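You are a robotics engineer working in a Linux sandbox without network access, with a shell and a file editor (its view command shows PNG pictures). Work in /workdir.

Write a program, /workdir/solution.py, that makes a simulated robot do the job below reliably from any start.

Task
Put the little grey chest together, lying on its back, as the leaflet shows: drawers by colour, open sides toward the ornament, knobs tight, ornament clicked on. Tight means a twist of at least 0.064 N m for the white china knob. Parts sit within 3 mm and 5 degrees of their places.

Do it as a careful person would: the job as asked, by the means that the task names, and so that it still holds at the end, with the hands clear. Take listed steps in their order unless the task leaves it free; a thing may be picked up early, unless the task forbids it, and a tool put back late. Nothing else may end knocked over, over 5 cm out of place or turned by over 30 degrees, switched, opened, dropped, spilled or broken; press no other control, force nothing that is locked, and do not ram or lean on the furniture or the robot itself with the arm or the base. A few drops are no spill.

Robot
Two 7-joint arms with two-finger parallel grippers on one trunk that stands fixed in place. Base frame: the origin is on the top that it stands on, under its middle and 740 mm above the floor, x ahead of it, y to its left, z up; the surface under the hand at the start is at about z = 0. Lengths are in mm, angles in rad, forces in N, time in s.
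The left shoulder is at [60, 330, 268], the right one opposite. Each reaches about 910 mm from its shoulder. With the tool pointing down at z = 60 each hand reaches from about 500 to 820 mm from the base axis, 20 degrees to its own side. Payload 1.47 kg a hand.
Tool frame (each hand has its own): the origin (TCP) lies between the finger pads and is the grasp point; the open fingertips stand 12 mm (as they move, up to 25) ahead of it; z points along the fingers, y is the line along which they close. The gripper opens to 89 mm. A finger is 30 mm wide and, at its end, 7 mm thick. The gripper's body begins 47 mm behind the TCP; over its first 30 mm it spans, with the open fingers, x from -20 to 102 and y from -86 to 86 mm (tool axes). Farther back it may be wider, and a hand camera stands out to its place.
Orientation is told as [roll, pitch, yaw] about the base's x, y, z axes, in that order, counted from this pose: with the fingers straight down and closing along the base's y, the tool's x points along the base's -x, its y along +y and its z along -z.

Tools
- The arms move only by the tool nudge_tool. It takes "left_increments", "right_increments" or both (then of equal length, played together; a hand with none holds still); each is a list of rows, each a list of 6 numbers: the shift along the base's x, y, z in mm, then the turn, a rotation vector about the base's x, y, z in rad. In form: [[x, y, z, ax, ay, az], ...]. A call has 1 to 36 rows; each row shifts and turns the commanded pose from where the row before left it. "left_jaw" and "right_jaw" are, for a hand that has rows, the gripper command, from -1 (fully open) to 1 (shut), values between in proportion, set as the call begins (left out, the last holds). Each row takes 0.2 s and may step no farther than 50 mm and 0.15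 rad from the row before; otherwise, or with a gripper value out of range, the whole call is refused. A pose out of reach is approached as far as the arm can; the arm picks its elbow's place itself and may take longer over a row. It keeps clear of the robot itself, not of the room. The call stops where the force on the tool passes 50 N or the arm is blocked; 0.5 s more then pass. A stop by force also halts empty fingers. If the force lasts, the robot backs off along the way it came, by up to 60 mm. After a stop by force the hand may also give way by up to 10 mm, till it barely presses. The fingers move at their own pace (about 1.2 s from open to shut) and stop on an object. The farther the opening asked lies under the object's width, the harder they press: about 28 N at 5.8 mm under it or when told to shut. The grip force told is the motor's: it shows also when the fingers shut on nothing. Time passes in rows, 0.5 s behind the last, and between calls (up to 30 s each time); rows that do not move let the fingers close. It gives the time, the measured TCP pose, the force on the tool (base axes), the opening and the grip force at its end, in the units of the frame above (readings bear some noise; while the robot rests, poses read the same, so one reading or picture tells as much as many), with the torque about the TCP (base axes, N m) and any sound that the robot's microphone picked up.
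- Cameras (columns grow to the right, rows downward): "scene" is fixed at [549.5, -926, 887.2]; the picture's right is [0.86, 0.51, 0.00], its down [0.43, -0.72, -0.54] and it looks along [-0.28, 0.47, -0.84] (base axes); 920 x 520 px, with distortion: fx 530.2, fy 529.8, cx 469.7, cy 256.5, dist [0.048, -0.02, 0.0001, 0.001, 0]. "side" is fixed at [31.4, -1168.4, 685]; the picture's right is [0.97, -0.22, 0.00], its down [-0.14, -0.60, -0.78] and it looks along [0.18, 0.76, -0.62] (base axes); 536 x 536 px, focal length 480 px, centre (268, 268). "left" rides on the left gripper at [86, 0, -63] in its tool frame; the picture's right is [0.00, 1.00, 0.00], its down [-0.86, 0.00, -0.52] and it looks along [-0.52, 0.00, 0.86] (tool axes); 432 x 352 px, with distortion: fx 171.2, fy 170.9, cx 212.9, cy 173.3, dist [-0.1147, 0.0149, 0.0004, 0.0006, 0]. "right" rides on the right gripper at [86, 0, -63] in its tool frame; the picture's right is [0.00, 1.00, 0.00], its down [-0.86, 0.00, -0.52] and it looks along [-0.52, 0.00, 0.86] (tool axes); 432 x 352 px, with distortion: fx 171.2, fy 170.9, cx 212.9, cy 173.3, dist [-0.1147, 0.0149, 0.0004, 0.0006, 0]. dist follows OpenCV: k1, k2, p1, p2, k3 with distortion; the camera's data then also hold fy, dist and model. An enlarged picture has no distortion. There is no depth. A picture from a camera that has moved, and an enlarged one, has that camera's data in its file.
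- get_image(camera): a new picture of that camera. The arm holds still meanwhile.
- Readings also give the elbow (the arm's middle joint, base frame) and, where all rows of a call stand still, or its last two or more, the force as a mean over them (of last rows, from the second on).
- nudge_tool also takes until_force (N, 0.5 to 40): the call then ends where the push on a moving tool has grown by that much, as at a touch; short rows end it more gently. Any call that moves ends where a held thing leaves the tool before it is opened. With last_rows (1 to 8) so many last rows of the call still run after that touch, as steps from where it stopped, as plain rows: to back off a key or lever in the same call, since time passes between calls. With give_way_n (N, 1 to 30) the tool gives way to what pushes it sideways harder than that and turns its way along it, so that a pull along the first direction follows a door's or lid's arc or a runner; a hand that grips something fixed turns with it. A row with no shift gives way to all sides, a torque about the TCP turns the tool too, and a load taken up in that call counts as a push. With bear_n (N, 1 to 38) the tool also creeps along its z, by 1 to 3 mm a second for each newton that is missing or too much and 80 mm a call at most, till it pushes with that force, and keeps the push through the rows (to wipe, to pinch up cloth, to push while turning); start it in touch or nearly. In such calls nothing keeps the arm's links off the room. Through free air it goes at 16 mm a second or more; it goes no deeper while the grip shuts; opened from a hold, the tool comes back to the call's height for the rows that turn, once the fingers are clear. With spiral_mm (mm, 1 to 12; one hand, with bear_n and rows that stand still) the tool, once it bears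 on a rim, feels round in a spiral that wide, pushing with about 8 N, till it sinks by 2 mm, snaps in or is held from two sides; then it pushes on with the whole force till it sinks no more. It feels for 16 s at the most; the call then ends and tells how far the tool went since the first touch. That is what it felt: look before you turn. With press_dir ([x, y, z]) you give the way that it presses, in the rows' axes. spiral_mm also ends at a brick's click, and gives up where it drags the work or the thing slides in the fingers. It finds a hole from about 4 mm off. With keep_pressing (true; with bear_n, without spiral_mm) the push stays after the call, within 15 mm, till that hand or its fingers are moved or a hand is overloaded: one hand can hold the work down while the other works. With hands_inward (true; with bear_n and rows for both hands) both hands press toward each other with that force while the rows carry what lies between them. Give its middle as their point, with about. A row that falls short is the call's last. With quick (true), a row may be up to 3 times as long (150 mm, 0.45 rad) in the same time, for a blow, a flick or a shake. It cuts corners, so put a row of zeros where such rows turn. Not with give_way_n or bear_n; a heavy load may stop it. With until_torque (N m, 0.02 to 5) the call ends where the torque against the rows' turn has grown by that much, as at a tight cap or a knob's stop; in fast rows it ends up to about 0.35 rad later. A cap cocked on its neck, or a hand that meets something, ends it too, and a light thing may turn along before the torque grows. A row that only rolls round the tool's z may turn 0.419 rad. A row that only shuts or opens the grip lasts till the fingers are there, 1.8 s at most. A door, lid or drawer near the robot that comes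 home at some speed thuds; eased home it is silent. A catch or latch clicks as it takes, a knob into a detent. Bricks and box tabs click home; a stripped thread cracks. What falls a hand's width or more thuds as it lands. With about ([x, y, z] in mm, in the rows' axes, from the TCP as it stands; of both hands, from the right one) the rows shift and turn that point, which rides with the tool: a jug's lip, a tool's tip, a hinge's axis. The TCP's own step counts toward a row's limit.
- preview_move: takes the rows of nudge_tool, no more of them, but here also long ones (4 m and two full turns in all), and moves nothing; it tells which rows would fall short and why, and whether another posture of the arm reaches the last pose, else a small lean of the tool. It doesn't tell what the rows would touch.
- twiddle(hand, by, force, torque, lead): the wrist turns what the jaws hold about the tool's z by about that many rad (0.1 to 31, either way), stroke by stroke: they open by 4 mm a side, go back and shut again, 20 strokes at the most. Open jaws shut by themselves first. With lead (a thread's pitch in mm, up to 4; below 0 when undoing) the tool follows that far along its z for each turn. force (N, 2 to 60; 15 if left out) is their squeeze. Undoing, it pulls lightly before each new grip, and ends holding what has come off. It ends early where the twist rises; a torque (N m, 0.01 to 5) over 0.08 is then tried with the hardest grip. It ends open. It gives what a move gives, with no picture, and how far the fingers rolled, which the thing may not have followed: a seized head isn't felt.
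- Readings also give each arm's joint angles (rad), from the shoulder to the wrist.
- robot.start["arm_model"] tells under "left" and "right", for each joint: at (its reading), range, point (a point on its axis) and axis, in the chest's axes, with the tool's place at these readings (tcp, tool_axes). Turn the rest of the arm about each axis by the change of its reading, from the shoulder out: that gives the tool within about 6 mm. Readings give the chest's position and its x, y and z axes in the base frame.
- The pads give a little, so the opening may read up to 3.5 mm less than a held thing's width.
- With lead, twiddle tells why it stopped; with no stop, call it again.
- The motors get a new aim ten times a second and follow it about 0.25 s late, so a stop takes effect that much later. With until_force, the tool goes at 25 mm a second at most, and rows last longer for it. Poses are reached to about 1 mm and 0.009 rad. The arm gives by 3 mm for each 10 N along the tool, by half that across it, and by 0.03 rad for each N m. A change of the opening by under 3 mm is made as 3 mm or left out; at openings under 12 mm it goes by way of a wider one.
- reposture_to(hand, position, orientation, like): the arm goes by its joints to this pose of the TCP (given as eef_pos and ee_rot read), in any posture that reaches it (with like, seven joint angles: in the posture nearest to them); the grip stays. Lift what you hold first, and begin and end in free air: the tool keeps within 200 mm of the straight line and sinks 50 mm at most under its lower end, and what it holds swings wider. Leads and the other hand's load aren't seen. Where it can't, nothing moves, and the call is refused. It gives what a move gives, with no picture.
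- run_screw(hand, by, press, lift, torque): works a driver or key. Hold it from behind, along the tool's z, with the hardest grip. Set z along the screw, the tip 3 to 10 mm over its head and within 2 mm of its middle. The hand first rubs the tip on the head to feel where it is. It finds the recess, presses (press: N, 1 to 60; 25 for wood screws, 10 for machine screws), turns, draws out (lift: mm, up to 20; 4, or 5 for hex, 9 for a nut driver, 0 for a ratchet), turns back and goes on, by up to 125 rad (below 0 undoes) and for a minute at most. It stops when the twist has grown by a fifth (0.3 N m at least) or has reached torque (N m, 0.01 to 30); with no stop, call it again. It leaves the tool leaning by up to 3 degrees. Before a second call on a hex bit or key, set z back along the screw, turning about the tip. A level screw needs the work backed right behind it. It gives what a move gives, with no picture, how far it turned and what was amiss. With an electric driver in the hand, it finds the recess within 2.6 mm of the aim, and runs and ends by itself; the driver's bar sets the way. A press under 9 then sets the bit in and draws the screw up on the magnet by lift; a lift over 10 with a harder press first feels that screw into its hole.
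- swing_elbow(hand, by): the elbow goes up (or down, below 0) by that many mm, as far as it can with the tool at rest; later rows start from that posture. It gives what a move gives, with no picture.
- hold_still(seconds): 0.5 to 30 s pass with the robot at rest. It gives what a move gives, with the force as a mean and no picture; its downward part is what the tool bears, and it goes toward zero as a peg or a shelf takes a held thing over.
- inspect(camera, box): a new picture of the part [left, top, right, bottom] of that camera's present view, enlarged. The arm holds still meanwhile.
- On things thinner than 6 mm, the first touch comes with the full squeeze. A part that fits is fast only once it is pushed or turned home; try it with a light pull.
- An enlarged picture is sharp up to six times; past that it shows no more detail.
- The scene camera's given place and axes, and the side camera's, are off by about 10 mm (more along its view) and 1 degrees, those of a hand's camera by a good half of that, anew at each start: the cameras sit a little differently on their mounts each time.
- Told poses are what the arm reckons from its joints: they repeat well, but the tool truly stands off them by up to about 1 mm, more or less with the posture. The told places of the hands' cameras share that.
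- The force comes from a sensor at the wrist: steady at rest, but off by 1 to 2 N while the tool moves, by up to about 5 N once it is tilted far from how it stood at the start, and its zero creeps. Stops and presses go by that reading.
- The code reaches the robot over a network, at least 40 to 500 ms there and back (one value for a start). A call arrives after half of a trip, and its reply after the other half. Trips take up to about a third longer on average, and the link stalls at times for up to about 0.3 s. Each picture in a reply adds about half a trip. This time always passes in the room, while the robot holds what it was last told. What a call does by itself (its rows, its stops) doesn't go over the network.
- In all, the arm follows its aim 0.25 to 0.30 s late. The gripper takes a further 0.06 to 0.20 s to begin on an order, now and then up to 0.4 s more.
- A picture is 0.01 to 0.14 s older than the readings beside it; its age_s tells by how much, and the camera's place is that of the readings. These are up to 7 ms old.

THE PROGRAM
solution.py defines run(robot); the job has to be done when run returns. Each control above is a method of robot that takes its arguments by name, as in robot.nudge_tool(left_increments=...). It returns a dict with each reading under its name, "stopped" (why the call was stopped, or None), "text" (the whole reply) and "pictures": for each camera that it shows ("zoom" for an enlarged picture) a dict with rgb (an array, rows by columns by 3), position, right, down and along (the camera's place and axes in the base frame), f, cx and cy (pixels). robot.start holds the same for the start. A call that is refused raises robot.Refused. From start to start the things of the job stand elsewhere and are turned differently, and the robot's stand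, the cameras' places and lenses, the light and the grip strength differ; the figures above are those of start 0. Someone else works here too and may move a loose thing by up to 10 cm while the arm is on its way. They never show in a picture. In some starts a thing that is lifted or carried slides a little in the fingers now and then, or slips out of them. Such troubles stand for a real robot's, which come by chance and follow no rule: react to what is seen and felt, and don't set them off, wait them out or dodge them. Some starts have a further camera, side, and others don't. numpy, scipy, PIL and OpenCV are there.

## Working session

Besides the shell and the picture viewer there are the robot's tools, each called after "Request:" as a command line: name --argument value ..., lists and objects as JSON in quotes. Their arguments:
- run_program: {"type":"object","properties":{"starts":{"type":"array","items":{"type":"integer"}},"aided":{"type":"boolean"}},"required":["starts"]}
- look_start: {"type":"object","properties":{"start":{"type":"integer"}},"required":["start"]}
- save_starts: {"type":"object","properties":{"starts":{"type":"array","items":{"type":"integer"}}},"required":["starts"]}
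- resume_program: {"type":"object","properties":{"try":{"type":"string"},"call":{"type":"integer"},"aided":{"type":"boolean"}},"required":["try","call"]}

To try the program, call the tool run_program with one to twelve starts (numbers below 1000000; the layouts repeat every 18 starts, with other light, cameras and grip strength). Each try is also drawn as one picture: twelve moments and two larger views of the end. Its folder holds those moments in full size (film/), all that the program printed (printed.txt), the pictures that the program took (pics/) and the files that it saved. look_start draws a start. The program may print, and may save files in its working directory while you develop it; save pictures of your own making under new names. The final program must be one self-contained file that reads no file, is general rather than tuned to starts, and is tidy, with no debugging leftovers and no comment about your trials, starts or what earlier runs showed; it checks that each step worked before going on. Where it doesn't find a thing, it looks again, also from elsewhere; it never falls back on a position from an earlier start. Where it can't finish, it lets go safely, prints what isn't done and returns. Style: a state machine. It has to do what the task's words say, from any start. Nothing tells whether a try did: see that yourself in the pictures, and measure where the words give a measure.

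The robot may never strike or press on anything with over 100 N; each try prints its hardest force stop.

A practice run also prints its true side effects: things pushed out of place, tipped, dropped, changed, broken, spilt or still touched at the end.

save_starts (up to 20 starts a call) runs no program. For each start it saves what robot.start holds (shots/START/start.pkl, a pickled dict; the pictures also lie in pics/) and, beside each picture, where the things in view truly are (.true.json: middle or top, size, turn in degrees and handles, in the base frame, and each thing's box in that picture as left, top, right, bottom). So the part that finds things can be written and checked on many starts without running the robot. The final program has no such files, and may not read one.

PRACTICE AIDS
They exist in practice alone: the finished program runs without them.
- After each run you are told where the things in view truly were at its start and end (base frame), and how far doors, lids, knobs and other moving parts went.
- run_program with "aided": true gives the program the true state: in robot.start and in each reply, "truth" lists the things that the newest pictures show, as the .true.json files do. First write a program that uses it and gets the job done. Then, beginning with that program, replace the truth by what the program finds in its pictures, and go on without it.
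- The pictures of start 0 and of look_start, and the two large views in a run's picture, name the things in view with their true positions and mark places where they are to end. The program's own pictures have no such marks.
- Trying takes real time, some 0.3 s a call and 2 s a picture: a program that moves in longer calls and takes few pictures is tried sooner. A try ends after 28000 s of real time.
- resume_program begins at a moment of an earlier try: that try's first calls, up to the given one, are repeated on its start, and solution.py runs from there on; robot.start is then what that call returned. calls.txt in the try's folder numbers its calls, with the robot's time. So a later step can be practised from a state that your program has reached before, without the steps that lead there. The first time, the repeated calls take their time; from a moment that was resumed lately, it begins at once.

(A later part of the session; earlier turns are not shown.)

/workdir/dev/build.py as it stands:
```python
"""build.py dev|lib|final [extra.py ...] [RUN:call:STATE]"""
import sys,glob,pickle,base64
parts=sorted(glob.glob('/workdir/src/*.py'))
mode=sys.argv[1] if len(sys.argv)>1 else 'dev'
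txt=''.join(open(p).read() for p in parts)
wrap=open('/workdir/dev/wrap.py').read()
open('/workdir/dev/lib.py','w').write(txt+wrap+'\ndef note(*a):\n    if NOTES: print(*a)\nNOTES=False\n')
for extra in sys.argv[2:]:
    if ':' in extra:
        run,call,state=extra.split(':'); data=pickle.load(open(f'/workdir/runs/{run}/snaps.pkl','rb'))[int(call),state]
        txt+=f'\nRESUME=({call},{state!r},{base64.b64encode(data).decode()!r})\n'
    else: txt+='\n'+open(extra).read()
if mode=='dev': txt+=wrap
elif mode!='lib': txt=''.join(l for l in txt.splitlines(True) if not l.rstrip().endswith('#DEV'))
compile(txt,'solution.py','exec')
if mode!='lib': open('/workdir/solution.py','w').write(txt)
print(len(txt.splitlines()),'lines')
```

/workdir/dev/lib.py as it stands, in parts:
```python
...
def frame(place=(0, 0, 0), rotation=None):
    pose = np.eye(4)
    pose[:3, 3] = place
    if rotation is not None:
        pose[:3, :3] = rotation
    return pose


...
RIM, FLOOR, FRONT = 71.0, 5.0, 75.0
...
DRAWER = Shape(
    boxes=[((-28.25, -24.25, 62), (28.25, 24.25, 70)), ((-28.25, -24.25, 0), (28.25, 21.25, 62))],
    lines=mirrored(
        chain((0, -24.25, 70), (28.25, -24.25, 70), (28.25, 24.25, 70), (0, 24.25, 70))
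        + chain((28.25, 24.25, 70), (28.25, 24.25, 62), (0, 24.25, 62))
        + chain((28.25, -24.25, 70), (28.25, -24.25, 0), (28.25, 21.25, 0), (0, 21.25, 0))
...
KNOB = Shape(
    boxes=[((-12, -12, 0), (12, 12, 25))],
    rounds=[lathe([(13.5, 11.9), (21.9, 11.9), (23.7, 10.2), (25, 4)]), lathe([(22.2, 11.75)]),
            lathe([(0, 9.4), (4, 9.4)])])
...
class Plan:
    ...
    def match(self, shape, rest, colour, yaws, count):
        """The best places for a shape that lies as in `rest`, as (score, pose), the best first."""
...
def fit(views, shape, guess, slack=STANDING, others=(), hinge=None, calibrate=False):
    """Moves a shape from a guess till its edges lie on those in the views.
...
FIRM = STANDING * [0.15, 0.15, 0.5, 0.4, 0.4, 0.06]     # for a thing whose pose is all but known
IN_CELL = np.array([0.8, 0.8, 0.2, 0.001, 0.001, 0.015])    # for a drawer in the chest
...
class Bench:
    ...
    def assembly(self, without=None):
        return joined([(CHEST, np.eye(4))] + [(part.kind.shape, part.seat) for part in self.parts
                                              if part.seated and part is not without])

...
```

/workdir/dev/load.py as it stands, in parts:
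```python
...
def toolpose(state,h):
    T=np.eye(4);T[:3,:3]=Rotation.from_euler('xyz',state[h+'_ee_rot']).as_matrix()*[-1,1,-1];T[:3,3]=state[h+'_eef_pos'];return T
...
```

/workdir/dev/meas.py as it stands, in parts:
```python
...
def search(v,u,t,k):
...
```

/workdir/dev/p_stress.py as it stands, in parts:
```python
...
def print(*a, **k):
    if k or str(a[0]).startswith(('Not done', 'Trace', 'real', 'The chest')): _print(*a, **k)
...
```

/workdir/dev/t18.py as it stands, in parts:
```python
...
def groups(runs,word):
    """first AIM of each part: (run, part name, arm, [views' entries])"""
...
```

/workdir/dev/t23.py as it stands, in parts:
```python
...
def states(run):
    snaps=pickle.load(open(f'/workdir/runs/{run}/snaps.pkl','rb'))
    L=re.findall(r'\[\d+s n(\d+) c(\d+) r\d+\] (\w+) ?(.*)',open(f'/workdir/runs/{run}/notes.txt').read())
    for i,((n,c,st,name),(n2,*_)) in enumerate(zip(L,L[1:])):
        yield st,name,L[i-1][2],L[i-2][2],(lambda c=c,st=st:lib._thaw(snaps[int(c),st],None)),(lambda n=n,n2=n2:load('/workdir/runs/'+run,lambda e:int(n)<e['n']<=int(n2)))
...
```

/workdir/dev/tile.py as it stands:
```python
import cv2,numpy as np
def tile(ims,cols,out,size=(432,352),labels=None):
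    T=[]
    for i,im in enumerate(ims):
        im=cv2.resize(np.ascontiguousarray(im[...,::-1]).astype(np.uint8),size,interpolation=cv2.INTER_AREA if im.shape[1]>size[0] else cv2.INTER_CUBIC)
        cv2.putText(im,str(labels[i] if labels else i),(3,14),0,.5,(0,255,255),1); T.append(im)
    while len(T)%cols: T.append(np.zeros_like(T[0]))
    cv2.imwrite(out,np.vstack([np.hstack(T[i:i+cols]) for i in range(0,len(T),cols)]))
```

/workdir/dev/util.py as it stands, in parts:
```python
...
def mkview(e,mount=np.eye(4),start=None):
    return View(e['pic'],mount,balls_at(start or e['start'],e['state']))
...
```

View /workdir/v/a.png

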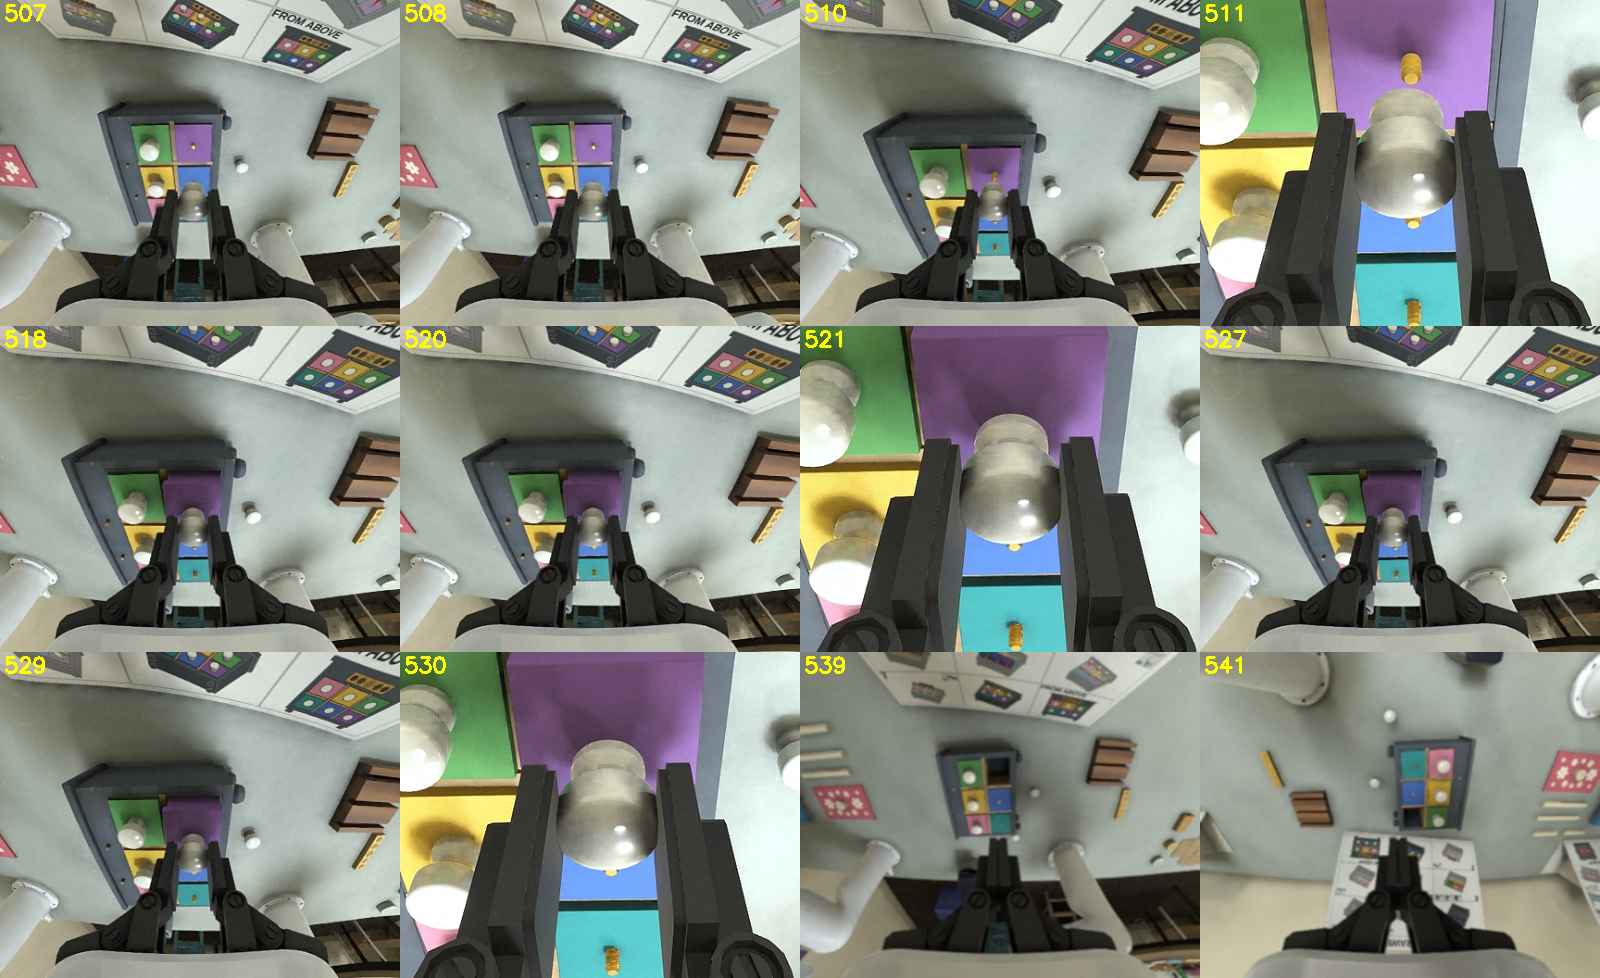

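```bash
cd /workdir && cat > dev/t53.py <<'EOF'
import glob,re,sys,numpy as np
deps=[]
for f in sorted(glob.glob('/workdir/runs/02[3-9]_*/notes.txt')):
    part=None; seq={}
    for l in open(f):
        m=re.match(r'\[.*?\] (\w+) (.*)',l)
        if m: state,part=m.groups(); n=re.search(r' n(\d+)',l).group(1); continue
        if part and ('knob' in part or 'ornament' in part):
            s=seq.setdefault(part,[])
            if l.startswith('   down'):
                v=[float(x) for x in re.search(r'\[(.*?)\]',l).group(1).split()]; s.append(('down',v[2],n))
            if l.startswith('   drawer'): s.append(('dr',float(l.split()[1])))
            if l.startswith('   held'):
                b=re.findall(r'\[(.*?)\]',l); held=(int(l.split()[1]),b[0],round(float(b[1].split()[2]),1),round(float(b[2].split()[2]),1))
            if l.startswith('   aimed'): s.append(held)
    for p,s in seq.items():
        d=[x[1] for x in s if x[0]=='down']
        if 'knob' in p and d: deps.append(d[0])
        if len(d)>1: print(f.split('/')[3],p,s)
deps=np.array(deps); print(len(deps)); print(np.histogram(deps,np.arange(-7,1.1,0.5)))
EOF
python dev/t53.py
```

```text
026_start54 purple drawer's knob [('dr', 0.81), (0, '0.86 0.87', -0.2, -0.4), ('down', -1.4, '642'), ('dr', 0.81), (0, '0.86 0.86', -0.1, -0.1), ('down', -3.8, '650')]
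026_start56 ornament [(0, '0.87 0.86 0.86 0.94 0.76', -0.5, -1.9), ('down', -1.9, '611'), (0, '0.87 0.87 0.88 0.93 0.8 ', -0.5, -1.4), ('down', -2.1, '620')]
026_start59 ornament [(0, '0.83 0.85 0.87 0.92 0.9 ', -0.4, -0.5), ('down', -1.6, '694'), (0, '0.81 0.86 0.86 0.95 0.91', -0.4, -0.5), ('down', -2.3, '703')]
026_start65 ornament [(0, '0.88 0.95 0.96 0.92 0.89', -0.3, -1.1), ('down', -1.7, '669'), (0, '0.95 0.95 0.95 0.91 0.94', -0.3, -0.5), ('down', -2.2, '677')]
027_start67 ornament [(0, '0.98 0.98 0.98 0.92 0.68', -0.2, -0.3), ('down', -1.9, '808'), (0, '0.9  0.89 0.88 0.95 0.78', -0.2, -0.4), ('down', -1.7, '817'), (0, '1.   1.   1.   0.94 0.79', -0.2, -0.3), ('down', 0.1, '829'), (0, '0.86 0.94 0.94 0.93 0.77', 0.5, 1.0), ('down', -3.4, '841')]
027_start69 purple drawer's knob [('dr', 0.74), (0, '0.84 0.85', 0.9, 2.0), ('down', -1.8, '511'), ('dr', 0.31), (0, '0.81 0.84', 0.9, 2.0), ('down', -1.5, '521'), ('dr', 0.29), (1, '0.83 0.87', 0.8, 2.0), ('down', -2.9, '554')]
027_start71 blue drawer's knob [('dr', 0.87), (0, '0.84 0.82', -0.3, -0.6), ('down', -0.8, '592'), ('dr', 0.85), (0, '0.82 0.8 ', -0.4, -0.9), ('down', -2.9, '604')]
027_start81 blue drawer's knob [('dr', 0.86), (0, '0.72 0.81', 0.6, 1.7), ('down', -2.1, '650'), ('dr', 0.3), (0, '0.72 0.79', 0.6, 1.6), ('down', -1.9, '658'), ('dr', 0.29), (1, '0.75 0.79', 0.7, 1.8), ('down', -3.3, '666')]
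120
(array([ 0,  0,  0,  0,  0,  0, 16, 57, 40,  4,  1,  1,  1,  0,  0,  0]), array([-7. , -6.5, -6. , -5.5, -5. , -4.5, -4. , -3.5, -3. , -2.5, -2. ,
       -1.5, -1. , -0.5,  0. ,  0.5,  1. ]))
```

```bash
cd /workdir && for f in runs/02[4-9]_*/notes.txt; do echo -n "$(basename $(dirname $f)) "; awk '/INSERT ornament/{p=1} p&&/^   (first|down|press )/{printf "%s | ", substr($0,4,30)}' $f; echo; done | grep first | cut -c1-260; cat dev/util.py | head -60; sed -n 1,200p dev/wrap.py
```

```text
026_start54 first False [ 0.5  0.1 -2.1 -0 | down [ 0.4  0.1 -2.  -0.   2.2 | press 33 1.76 [ 0.4 -1.1  0.1] | press None 0.46 [ 0.3 -1.  -0. | 
026_start55 first False [ 0.1  0.2 -1.5  5 | down [ 0.2 -0.2 -2.2  4.   0.8 | press 33 1.96 [ 0.  -1.   0.4] | press None 0.86 [-0.1 -0.9 -0. | 
026_start56 first False [ 0.3  0.3 -1.9  2 | down [ 0.2  0.3 -1.9  2.   1.7 | first True [ 0.  -0.4 -2.2  2. | down [-0.1 -0.4 -2.1  2.   1.4 | press 33 2.06 [0.5 0.6 2.2] | press None 0.96 [0.2 0.4 1.7] | 
026_start58 first True [ 0.6  0.5 -2.6  4. | down [ 0.6  0.4 -2.5  4.   3.3 | press 33 2.46 [-0.1 -0.1  1.1] | press None 1.36 [-0.1 -0.5  0. | 
026_start59 first False [ 0.1  0.1 -1.7  2 | down [ 0.1  0.  -1.6  2.  -2.3 | first True [-0.  -0.2 -2.4  2. | down [-0.1 -0.3 -2.3 -0.  -0.4 | press 33 1.86 [-0.3 -0.1  0.2] | press None 0.46 [-0.3  0.   0. | 
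026_start60 first True [ 0.5  0.2 -4.1  2. | down [ 0.2  0.3 -5.8  2.  -0.5 | press 33 2.16 [-1.  -1.   0.7] | press None 0.96 [-1.1 -0.7  0. | 
026_start61 first True [-0.1  0.2 -3.2 -2. | down [-0.2  0.1 -3.1 -2.   3.8 | press 33 1.36 [0.2 0.5 0.1] | press None 0.06 [-0.3  0.2  0. | 
026_start62 first True [ 0.3 -0.2 -3.  -5. | down [ 0.3 -0.2 -2.9 -5.  -1.3 | press 33 1.86 [-0.4  2.5  0.5] | press None 0.26 [-0.4  2.4  0. | 
026_start64 first False [-0.1  0.5 -1.3 -0 | down [-0.3  0.3 -2.6 -0.  -2.2 | press 33 2.36 [ 0.1 -0.3  1.2] | press None 1.06 [-0.1 -0.6  1. | 
026_start65 first False [ 0.1 -0.3 -1.7  4 | down [ 0.1 -0.3 -1.7  4.   3.7 | first True [ 0.3 -0.1 -2.2 -2. | down [ 0.3 -0.2 -2.2 -2.  -1.6 | press 33 2.06 [-0.1 -0.2  0. ] | press None 1.06 [-0.4  0.2  0. | 
027_start66 first True [ 0.3  0.2 -2.5  2. | down [ 0.3  0.2 -2.4  2.1 -2.9 | press 33 1.66 [ 0.8 -0.4  0.8] | press None 0.76 [ 0.4 -1.1  0. | 
027_start67 first False [-0.1  0.1 -1.9  3 | down [-0.1  0.1 -1.9  3.  -4.4 | first False [-0.1  0.1 -1.8  0 | down [-0.1 -0.  -1.7 -2.   1.8 | first False [-0.6 -0.7  0.1  0 | down [-0.6 -0.9  0.1  0.   0.1 | first False [ 0.7  0.4 -1.2  0 | down [ 0.5  0.2 -
027_start68 first False [-0.2  0.3 -2.1 -0 | down [-0.2  0.4 -2.2 -0.   3.5 | press 33 1.86 [0.5 0.1 0.8] | press None 0.76 [0.5 0.2 0.7] | 
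027_start69 first True [ 0.2  0.  -3.8  0. | down [ 0.2  0.  -3.8  0.  -0.7 | press 33 1.46 [0.  0.3 1.2] | press None 0.36 [0.  0.2 1.6] | 
027_start70 first True [ 0.5  0.  -2.3 -2. | down [ 0.5  0.  -2.2 -2.  -0.7 | press 33 1.86 [-1.1 -0.7  0.1] | press None 0.56 [-1.8 -0.8  0. | 
027_start71 first True [-0.1  0.  -2.2 -2. | down [-0.  -0.1 -2.  -2.   1.5 | press 33 1.76 [ 0.5 -1.2  1.2] | press None 0.66 [ 0.7 -0.9  0. | 
027_start73 first True [ 0.4  0.2 -3.6  2. | down [ 0.5  0.2 -3.3  2.  -1.2 | press 33 1.86 [ 0.4 -0.2  0.6] | press None 0.86 [ 0.5 -0.1  0. | 
027_start75 first False [ 0.   0.2 -2.  -2 | down [ 0.   0.2 -2.  -2.   3.5 | press 33 1.96 [0.1 0.5 1.9] | press None 0.86 [0.1 0.5 1.5] | 
027_start81 first True [ 0.3 -0.2 -3.7 -3. | down [-0.1 -0.2 -2.7 -3.   2.2 | press 33 0.76 [-0.2  1.1  0.4] | press None -0.74 [-0.4  0.5  0 | 
027_start82 first True [-0.2 -0.1 -3.5 -0. | down [-0.3 -0.2 -3.4 -0.  -0.3 | press 33 1.56 [-0.7 -0.1  0.8] | press None 0.26 [-1.  -0.4  0. | 
from load import *
import lib
from lib import *
from tile import tile
import pickle,time
class _R:
    def __init__(s,st): s.start=st
def arms_at(start,state):
    A=[Arm(_R(start),n) for n in('left','right')]
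    for a in A: a.reply=state
    return A
def balls_at(start,state): return np.vstack([a.body() for a in arms_at(start,state)])
def mkview(e,mount=np.eye(4),start=None):
    return View(e['pic'],mount,balls_at(start or e['start'],e['state']))
def draw(v,items,k=2,others=(),crop=None):
    im=cv2.resize(np.clip(v.image,0,255).astype(np.uint8),None,fx=k,fy=k,interpolation=cv2.INTER_CUBIC)
    allu=[]
    for shape,pose in items:
        E=Edges(v,v.pose,shape,pose,[o for o in others if o[1] is not pose],pose)
        if not len(E.pixels): continue
        o,c=E.nearest(.8); ok=(c>.25)&(abs(o)<2.5*np.hypot(.35,.12*E.scale)); allu.append(E.pixels)
        for u,g in zip(E.pixels,ok): cv2.circle(im,tuple(int(x) for x in ((u+.5)*k-.5)*16),20,(0,255,0) if g else (255,0,0),-1,cv2.LINE_AA,4)
    if crop and allu:
        u=np.vstack(allu)*k; c=(u.min(0)+u.max(0))/2; h=max((u.max(0)-u.min(0)).max()/2+15,60)
        im=cv2.getRectSubPix(im,(int(h*2.45),int(h*2)),tuple(c))
    return im
def pstr(T): return f'{T[:3,3].round(2)} rot {Rotation.from_matrix(T[:3,:3]).as_euler("xyz").round(4)}'
def mstr(M): return f'{M[:3,3].round(2)} {(turn_of(M[:3,:3])*1e3).round(1)}'


# ---- dev only: call log ----
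import json as _json, time as _time, traceback as _tb, pickle as _pk, io as _io, base64 as _b64, zlib as _zl
np.set_printoptions(suppress=True, linewidth=250, precision=3, legacy='1.25') if np.__version__ >= '2' else np.set_printoptions(suppress=True, linewidth=250, precision=3)
class _Logged:
    def __init__(s, robot):
        s._r = robot; s.start = robot.start; s.Refused = robot.Refused; s._f = open('log.jsonl', 'w'); s._n = 0; s._ok = 0; s.clock = robot.start['clock']
        s._t0 = _time.time(); s.truth = robot.start.get('truth'); s._put('start', {}, robot.start, 0); s._notes = open('notes.txt', 'w'); s._snaps = {}
    def _put(s, name, kw, r, dt):
        d = {k: v for k, v in r.items() if k not in ('pictures',)}
        d['pictures'] = {c: {k: v for k, v in p.items() if k != 'rgb'} for c, p in (r.get('pictures') or {}).items()}
        if r.get('truth'): s.truth = r['truth']
        s.clock = r.get('clock', s.clock)
        s._f.write(_json.dumps(dict(n=s._n, name=name, kw=kw, reply=d, dt=round(dt, 2), t=round(_time.time() - s._t0, 1)), default=lambda o: o.tolist() if hasattr(o, 'tolist') else str(o)) + '\n'); s._f.flush()
    def __getattr__(s, name):
        def call(**kw):
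            t = _time.time(); s._n += 1
            try: r = getattr(s._r, name)(**kw)
            except s.Refused as e:
                s._put(name, kw, {'refused': str(e)}, _time.time() - t); raise
            s._ok += 1; s._put(name, kw, r, _time.time() - t); return r
        return call
def note(*a): print(*a, file=LOG._notes, flush=True)
def _consts(): return {k: v for k, v in globals().items() if isinstance(v, (Kind, Shape))}
def _freeze(job):
    names = {id(v): k for k, v in _consts().items()}
    class P(_pk.Pickler):
        def persistent_id(s, o):
            if id(o) in names: return names[id(o)]
            if o is job.robot: return 'robot'
            if isinstance(o, (View, BaseException)) or (isinstance(o, dict) and 'rgb' in o): return 'none'
            if isinstance(o, type) and globals().get(o.__name__) is o: return 'class ' + o.__name__
    f = _io.BytesIO(); P(f).dump(job.__dict__); return _zl.compress(f.getvalue())
def _thaw(data, robot):
    class U(_pk.Unpickler):
        def persistent_load(s, k): return robot if k == 'robot' else None if k == 'none' else globals()[k.split()[-1]]
    return U(_io.BytesIO(_zl.decompress(data))).load()
def snapshot(job, state):
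    note(f"[{LOG.clock:.0f}s n{LOG._n} c{LOG._ok} r{_time.time() - LOG._t0:.0f}] {state.name}", job.part.name if job.part else "")
    LOG._snaps[LOG._ok, state.name] = _freeze(job)
    _pk.dump(LOG._snaps, open('snaps.pkl', 'wb'))
_run = globals().get('_run', run)
def run(robot):
    global LOG
    LOG = _Logged(robot)
    try:
        if 'RESUME' in globals():
            LOG._ok = RESUME[0]; job = Job(LOG); job.__dict__.update(_thaw(_b64.b64decode(RESUME[2]), LOG))
            for arm in job.arms: arm.reply = robot.start if 'left_eef_pos' in robot.start else arm.reply
            globals().get('probe', lambda job, state: job.run(state))(job, State[RESUME[1]])
        else: _run(LOG)
    except Exception: print(_tb.format_exc()); note(_tb.format_exc())
```

```bash
cd /workdir && cat dev/t23.py dev/load.py dev/ed.py; grep -n "AIM .*knob" runs/027_start81/notes.txt runs/027_start71/notes.txt runs/026_start54/notes.txt | cut -c1-120
```

```text
from util import *
import re
np.set_printoptions(suppress=True,linewidth=200,precision=2)
def states(run):
    snaps=pickle.load(open(f'/workdir/runs/{run}/snaps.pkl','rb'))
    L=re.findall(r'\[\d+s n(\d+) c(\d+) r\d+\] (\w+) ?(.*)',open(f'/workdir/runs/{run}/notes.txt').read())
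    for i,((n,c,st,name),(n2,*_)) in enumerate(zip(L,L[1:])):
        yield st,name,L[i-1][2],L[i-2][2],(lambda c=c,st=st:lib._thaw(snaps[int(c),st],None)),(lambda n=n,n2=n2:load('/workdir/runs/'+run,lambda e:int(n)<e['n']<=int(n2)))
def orn(a,b,h): return Shape(boxes=[((-a,-b,0),(a,b,h))],lines=prism([(0,0),(a,0),(a,h),(0,h)],b))
if __name__=='__main__':
  G=[]
  for run in ['020_start48','020_start37','020_start39']:
    k=0
    for st,name,p1,p2,J,es in states(run):
        if name=='ornament' and st=='AIM' and p1=='CARRY' and p2=='PICK' and k<3:
            k+=1; J=J(); es=es(); arm=J['arm']; e=[e for e in es if e['kind']=='zoom'][0]
            T=toolpose(e['state'],arm.name); G.append((run[-2:],[mkview(e,arm.mount)],T,arm.held))
  pickle.dump(G,open('/tmp/G.pkl','wb'))
  for dims in ((49.75,10.7,11),(50,11,11),(50,11,12),(50,10.8,12),(50,11,13)):
    S=orn(*dims); print(dims)
    for r,V,T,held in G:
        hinge=T@frame(Z*(fingertips_ahead(22)-6))
        f=fit(V,S,T@held,np.array([2.1,2.1,.05,.001,.001,.004]),hinge=hinge); v=V[0]
        E=Edges(v,v.pose,S,f.pose,(),f.pose); o,c=E.nearest(1.5); p,t=outline(v,v.pose,S,f.pose,()); near=np.sign((inverse(f.pose)@v.pose)[0,3])
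        def m(mask,ax): 
            mask=mask&(c>.3); return np.median((o/E.by_pose[:,ax]*np.sign(p[:,ax]))[mask]) if mask.sum()>1 else np.nan
        ends=abs(t[:,1])>.9; side=(abs(t[:,0])>.9)&(p[:,2]>5)
        g=fit(V,S,f.pose,np.array([3,.5,3,.001,.002,.004]),hinge=hinge)
        with np.errstate(all='ignore'): print('  ',r,np.array([m(ends&(p[:,0]*near>0)&(p[:,2]<1),0),m(ends&(p[:,0]*near>0)&(p[:,2]>1),0),m(ends&(p[:,0]*near<0),0),(m(side&(p[:,0]*near>0)&(p[:,1]>0),1)+m(side&(p[:,0]*near>0)&(p[:,1]<0),1))/2,(m(side&(p[:,0]*near<0)&(p[:,1]>0),1)+m(side&(p[:,0]*near<0)&(p[:,1]<0),1))/2]),round(f.support,2),difference(inverse(T)@f.pose,held)[:3],difference(inverse(T)@g.pose,held)[:3],round(g.support,2))
import sys,json,glob,re,os; sys.path.insert(0,'/workdir/dev')
import numpy as np, cv2
from scipy.spatial.transform import Rotation
def load(run, only=None):
    """list of dict(n,cam,kind,pic,state,truth,kw) for each picture of a logged run"""
    files=sorted([f for f in glob.glob(run+'/pics/*.png') if not os.path.basename(f).startswith('000_')],key=lambda f:int(os.path.basename(f).split('_')[0]))
    out=[];state=None;i=0
    for l in open(run+'/log.jsonl'):
        d=json.loads(l);r=d['reply']
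        if d['name']=='start': start=r; state=r; continue
        if 'left_eef_pos' in r: state=r
        for c,p in (r.get('pictures') or {}).items():
            if i>=len(files): break
            f=files[i];i+=1
            e=dict(n=d['n'],cam=d['kw']['camera'],kind=c,state=state,truth=r.get('truth'),kw=d['kw'],file=f,start=start,pic=dict(p))
            if only is None or only(e): e['pic']['rgb']=cv2.imread(f)[...,::-1].copy(); out.append(e)
    return out
def toolpose(state,h):
    T=np.eye(4);T[:3,:3]=Rotation.from_euler('xyz',state[h+'_ee_rot']).as_matrix()*[-1,1,-1];T[:3,3]=state[h+'_eef_pos'];return T
SURVEYS=sorted(glob.glob('/workdir/runs/01[45]_start*'),key=lambda s:int(s.split('start')[1]))
def alltruth(es):
    T={}
    for e in es:
        for t in e['truth'] or []: T[(t['name'],round(t['centre'][0]/9),round(t['centre'][1]/9))]=t
    return list(T.values())
def sub(p,*pairs):
    p='/workdir/src/'+p; s=open(p).read()
    for a,b in zip(pairs[::2],pairs[1::2]):
        assert s.count(a)==1,(p,a,s.count(a)); s=s.replace(a,b)
    open(p,'w').write(s)
def between(p,a,b,new):
    p='/workdir/src/'+p; s=open(p).read(); i=s.index(a); j=s.index(b,i) if b else len(s)
    open(p,'w').write(s[:i]+new+s[j:])
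runs/027_start81/notes.txt:256:[844s n486 c486 r873] AIM green drawer's knob
runs/027_start81/notes.txt:282:[1053s n531 c529 r1065] AIM yellow drawer's knob
runs/027_start81/notes.txt:306:[1263s n573 c571 r1267] AIM pink drawer's knob
runs/027_start81/notes.txt:330:[1476s n610 c608 r1510] AIM purple drawer's knob
runs/027_start81/notes.txt:354:[1671s n646 c644 r1791] AIM blue drawer's knob
runs/027_start81/notes.txt:363:[1682s n654 c652 r1811] AIM blue drawer's knob
runs/027_start81/notes.txt:372:[1692s n662 c660 r1830] AIM blue drawer's knob
runs/027_start81/notes.txt:396:[1891s n698 c696 r2097] AIM teal drawer's knob
runs/027_start71/notes.txt:217:[829s n437 c436 r864] AIM green drawer's knob
runs/027_start71/notes.txt:241:[1046s n479 c478 r1078] AIM yellow drawer's knob
runs/027_start71/notes.txt:265:[1265s n516 c515 r1296] AIM pink drawer's knob
runs/027_start71/notes.txt:289:[1462s n552 c551 r1526] AIM purple drawer's knob
runs/027_start71/notes.txt:313:[1678s n588 c587 r1846] AIM blue drawer's knob
runs/027_start71/notes.txt:322:[1693s n600 c599 r1873] AIM blue drawer's knob
runs/027_start71/notes.txt:346:[1889s n636 c635 r2145] AIM teal drawer's knob
runs/026_start54/notes.txt:242:[1115s n508 c505 r1486] AIM green drawer's knob
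runs/026_start54/notes.txt:273:[1372s n565 c562 r1883] AIM yellow drawer's knob
runs/026_start54/notes.txt:297:[1578s n602 c599 r2087] AIM pink drawer's knob
runs/026_start54/notes.txt:321:[1783s n638 c635 r2277] AIM purple drawer's knob
runs/026_start54/notes.txt:330:[1798s n646 c643 r2300] AIM purple drawer's knob
runs/026_start54/notes.txt:354:[2016s n682 c679 r2559] AIM blue drawer's knob
runs/026_start54/notes.txt:378:[2223s n718 c715 r2799] AIM teal drawer's knob
```

```bash
cd /workdir && cp -r src dev/src_bak5 && python dev/build.py lib && cd dev && cat > t54.py <<'EOF'
from t23 import *
import glob,json
for run in ['027_start69','027_start81','027_start71','026_start54','027_start66','027_start73']:
    for st,name,p1,p2,J,es in states(run):
        if 'knob' in name and st=='AIM':
            J=J(); es=es(); arm=J['arm']; b=J['bench']
            if not es: continue
            e=es[0] if p1=='INSERT' else [e for e in es if e['kind']!='zoom'][-1]
            T=toolpose(e['state'],arm.name); V=[mkview(e,arm.mount)]
            seat=b.chest@J['part'].seat
            out=[]
            for slack in (IN_CELL,FIRM):
              for by in (0,18.8):
                f=fit(V,DRAWER,seat@frame(Z*(FLOOR-FRONT+by)),slack,[(KNOB,T@arm.held),(b.assembly(),b.chest)])
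                out.append((round(f.support,2),f.count))
            print(run,name,p1,out)
EOF
python t54.py
```

```text
2176 lines
027_start69 green drawer's knob CARRY [(0.77, 53), (0.39, 68), (0.76, 52), (0.41, 67)]
027_start69 yellow drawer's knob CARRY [(0.72, 51), (0.25, 55), (0.7, 51), (0.24, 54)]
027_start69 pink drawer's knob CARRY [(0.84, 45), (0.34, 67), (0.86, 45), (0.33, 68)]
027_start69 purple drawer's knob CARRY [(0.79, 46), (0.38, 48), (0.79, 46), (0.34, 48)]
027_start69 purple drawer's knob INSERT [(0.33, 46), (0.79, 45), (0.38, 46), (0.79, 45)]
027_start69 purple drawer's knob INSERT [(0.32, 46), (0.74, 47), (0.51, 46), (0.72, 47)]
027_start69 purple drawer's knob CARRY [(0.45, 45), (0.81, 44), (0.51, 27), (0.84, 45)]
027_start69 blue drawer's knob CARRY [(0.87, 46), (0.7, 49), (0.87, 46), (0.65, 49)]
027_start69 teal drawer's knob CARRY [(0.93, 45), (0.57, 50), (0.93, 45), (0.59, 50)]
027_start81 green drawer's knob CARRY [(0.75, 54), (0.39, 73), (0.75, 54), (0.36, 73)]
027_start81 yellow drawer's knob CARRY [(0.8, 45), (0.44, 40), (0.82, 45), (0.42, 40)]
027_start81 pink drawer's knob CARRY [(0.81, 55), (0.26, 67), (0.8, 64), (0.36, 69)]
027_start81 purple drawer's knob CARRY [(0.76, 52), (0.38, 68), (0.76, 52), (0.38, 69)]
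027_start81 blue drawer's knob CARRY [(0.92, 51), (0.38, 69), (0.88, 52), (0.35, 68)]
027_start81 blue drawer's knob INSERT [(0.61, 54), (0.67, 66), (0.63, 54), (0.67, 67)]
027_start81 blue drawer's knob INSERT [(0.36, 67), (0.63, 67), (0.3, 54), (0.63, 66)]
027_start81 teal drawer's knob CARRY [(0.86, 50), (0.28, 68), (0.85, 38), (0.4, 71)]
027_start71 green drawer's knob CARRY [(0.86, 42), (0.33, 46), (0.86, 42), (0.38, 49)]
027_start71 yellow drawer's knob CARRY [(0.76, 51), (0.45, 67), (0.76, 51), (0.42, 68)]
027_start71 pink drawer's knob CARRY [(0.83, 49), (0.29, 53), (0.83, 49), (0.23, 54)]
027_start71 purple drawer's knob CARRY [(0.8, 50), (0.41, 68), (0.82, 50), (0.37, 69)]
027_start71 blue drawer's knob CARRY [(0.77, 50), (0.35, 64), (0.77, 50), (0.36, 65)]
027_start71 blue drawer's knob INSERT [(0.87, 49), (0.31, 65), (0.87, 49), (0.3, 66)]
027_start71 teal drawer's knob CARRY [(0.87, 49), (0.31, 66), (0.87, 49), (0.34, 65)]
026_start54 green drawer's knob CARRY [(0.87, 56), (0.37, 74), (0.87, 56), (0.39, 74)]
026_start54 yellow drawer's knob CARRY [(0.86, 52), (0.43, 51), (0.86, 52), (0.45, 52)]
026_start54 pink drawer's knob CARRY [(0.83, 53), (0.33, 74), (0.83, 53), (0.4, 74)]
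026_start54 purple drawer's knob CARRY [(0.83, 53), (0.43, 58), (0.85, 57), (0.41, 60)]
026_start54 purple drawer's knob INSERT [(0.79, 53), (0.41, 61), (0.78, 52), (0.53, 61)]
026_start54 blue drawer's knob CARRY [(0.83, 57), (0.23, 57), (0.85, 57), (0.3, 57)]
026_start54 teal drawer's knob CARRY [(0.6, 66), (0.43, 72), (0.85, 50), (0.38, 74)]
027_start66 green drawer's knob CARRY [(0.74, 59), (0.47, 67), (0.78, 59), (0.47, 67)]
027_start66 yellow drawer's knob CARRY [(0.79, 66), (0.33, 67), (0.79, 66), (0.51, 69)]
027_start66 pink drawer's knob CARRY [(0.7, 54), (0.2, 55), (0.7, 54), (0.37, 56)]
027_start66 purple drawer's knob CARRY [(0.9, 51), (0.28, 71), (0.87, 49), (0.26, 71)]
027_start66 blue drawer's knob CARRY [(0.84, 55), (0.14, 76), (0.86, 55), (0.13, 75)]
027_start66 teal drawer's knob CARRY [(0.69, 54), (0.1, 74), (0.81, 54), (0.15, 74)]
027_start73 green drawer's knob CARRY [(0.89, 46), (0.46, 64), (0.89, 45), (0.46, 65)]
027_start73 yellow drawer's knob CARRY [(0.89, 46), (0.22, 65), (0.87, 46), (0.2, 65)]
027_start73 pink drawer's knob CARRY [(0.82, 47), (0.58, 63), (0.82, 47), (0.56, 63)]
027_start73 purple drawer's knob CARRY [(0.85, 43), (0.35, 63), (0.88, 43), (0.34, 64)]
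027_start73 blue drawer's knob CARRY [(0.86, 44), (0.38, 63), (0.86, 44), (0.33, 62)]
027_start73 teal drawer's knob CARRY [(0.9, 57), (0.3, 64), (0.91, 49), (0.29, 63)]
```

```bash
cd /workdir/dev && cat > t55.py <<'EOF'
from t23 import *
import glob,json
for run in ['027_start69','027_start81','027_start71','026_start54','027_start66']:
    for st,name,p1,p2,J,es in states(run):
        if 'knob' in name and st=='AIM':
            J=J(); es=es(); arm=J['arm']; b=J['bench']
            if not es: continue
            E=es[-2:]
            T=toolpose(E[0]['state'],arm.name); V=[mkview(e,arm.mount) for e in E]
            seat=b.chest@J['part'].seat
            out=[]
            for slack in (IN_CELL,FIRM):
              for by in (0,18.8):
                f=fit(V,DRAWER,seat@frame(Z*(FLOOR-FRONT+by)),slack,[(KNOB,T@arm.held),(b.assembly(),b.chest)])
                out.append((round(f.support,2),f.count))
            print(run,name,p1,[e['kind'] for e in E],out)
EOF
python t55.py
```

```text
027_start69 green drawer's knob CARRY ['right', 'zoom'] [(0.8, 156), (0.39, 227), (0.81, 163), (0.42, 225)]
027_start69 yellow drawer's knob CARRY ['right', 'zoom'] [(0.75, 154), (0.23, 194), (0.76, 153), (0.19, 194)]
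027_start69 pink drawer's knob CARRY ['left', 'zoom'] [(0.86, 150), (0.38, 228), (0.87, 150), (0.38, 228)]
027_start69 purple drawer's knob CARRY ['left', 'zoom'] [(0.73, 129), (0.46, 175), (0.75, 129), (0.52, 176)]
027_start69 purple drawer's knob INSERT ['left', 'zoom'] [(0.32, 130), (0.52, 168), (0.34, 130), (0.69, 176)]
027_start69 purple drawer's knob INSERT ['left', 'zoom'] [(0.3, 127), (0.69, 168), (0.34, 127), (0.78, 173)]
027_start69 purple drawer's knob CARRY ['left', 'zoom'] [(0.29, 125), (0.64, 166), (0.29, 125), (0.66, 170)]
027_start69 blue drawer's knob CARRY ['left', 'zoom'] [(0.88, 131), (0.56, 192), (0.88, 131), (0.58, 167)]
027_start69 teal drawer's knob CARRY ['left', 'zoom'] [(0.91, 159), (0.53, 184), (0.9, 159), (0.61, 184)]
027_start81 green drawer's knob CARRY ['left', 'zoom'] [(0.81, 172), (0.36, 235), (0.81, 172), (0.41, 234)]
027_start81 yellow drawer's knob CARRY ['right', 'zoom'] [(0.77, 128), (0.39, 155), (0.78, 128), (0.46, 156)]
027_start81 pink drawer's knob CARRY ['left', 'zoom'] [(0.83, 149), (0.34, 225), (0.82, 188), (0.33, 224)]
027_start81 purple drawer's knob CARRY ['left', 'zoom'] [(0.8, 152), (0.33, 227), (0.79, 154), (0.37, 212)]
027_start81 blue drawer's knob CARRY ['left', 'zoom'] [(0.87, 148), (0.37, 225), (0.86, 149), (0.34, 226)]
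027_start81 blue drawer's knob INSERT ['left', 'zoom'] [(0.28, 187), (0.54, 225), (0.3, 196), (0.54, 224)]
027_start81 blue drawer's knob INSERT ['left', 'zoom'] [(0.33, 193), (0.57, 234), (0.32, 120), (0.56, 232)]
027_start81 teal drawer's knob CARRY ['left', 'zoom'] [(0.92, 163), (0.37, 234), (0.92, 163), (0.36, 232)]
027_start71 green drawer's knob CARRY ['right', 'zoom'] [(0.75, 124), (0.28, 165), (0.74, 124), (0.28, 166)]
027_start71 yellow drawer's knob CARRY ['left', 'zoom'] [(0.81, 157), (0.41, 232), (0.8, 156), (0.41, 231)]
027_start71 pink drawer's knob CARRY ['left', 'zoom'] [(0.84, 157), (0.19, 189), (0.85, 158), (0.18, 189)]
027_start71 purple drawer's knob CARRY ['left', 'zoom'] [(0.87, 159), (0.38, 232), (0.86, 162), (0.38, 232)]
027_start71 blue drawer's knob CARRY ['left', 'zoom'] [(0.85, 157), (0.28, 223), (0.87, 158), (0.39, 223)]
027_start71 blue drawer's knob INSERT ['left', 'zoom'] [(0.84, 194), (0.29, 227), (0.85, 196), (0.29, 229)]
027_start71 teal drawer's knob CARRY ['left', 'zoom'] [(0.87, 158), (0.32, 229), (0.88, 159), (0.36, 227)]
026_start54 green drawer's knob CARRY ['right', 'zoom'] [(0.85, 165), (0.35, 240), (0.85, 165), (0.36, 241)]
026_start54 yellow drawer's knob CARRY ['right', 'zoom'] [(0.8, 128), (0.6, 138), (0.8, 131), (0.61, 137)]
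026_start54 pink drawer's knob CARRY ['right', 'zoom'] [(0.83, 163), (0.38, 230), (0.83, 164), (0.38, 233)]
026_start54 purple drawer's knob CARRY ['right', 'zoom'] [(0.77, 154), (0.27, 186), (0.82, 156), (0.28, 194)]
026_start54 purple drawer's knob INSERT ['right', 'zoom'] [(0.72, 157), (0.23, 195), (0.8, 164), (0.23, 195)]
026_start54 blue drawer's knob CARRY ['right', 'zoom'] [(0.86, 159), (0.24, 191), (0.87, 165), (0.28, 187)]
026_start54 teal drawer's knob CARRY ['right', 'zoom'] [(0.71, 168), (0.41, 231), (0.73, 191), (0.39, 227)]
027_start66 green drawer's knob CARRY ['left', 'zoom'] [(0.78, 151), (0.34, 224), (0.73, 190), (0.33, 222)]
027_start66 yellow drawer's knob CARRY ['left', 'zoom'] [(0.82, 150), (0.37, 228), (0.81, 150), (0.38, 227)]
027_start66 pink drawer's knob CARRY ['left', 'zoom'] [(0.77, 157), (0.19, 192), (0.78, 160), (0.18, 190)]
027_start66 purple drawer's knob CARRY ['right', 'zoom'] [(0.8, 193), (0.24, 227), (0.81, 193), (0.33, 229)]
027_start66 blue drawer's knob CARRY ['left', 'zoom'] [(0.84, 158), (0.2, 242), (0.86, 159), (0.21, 242)]
027_start66 teal drawer's knob CARRY ['left', 'zoom'] [(0.82, 158), (0.14, 244), (0.8, 158), (0.16, 243)]
```

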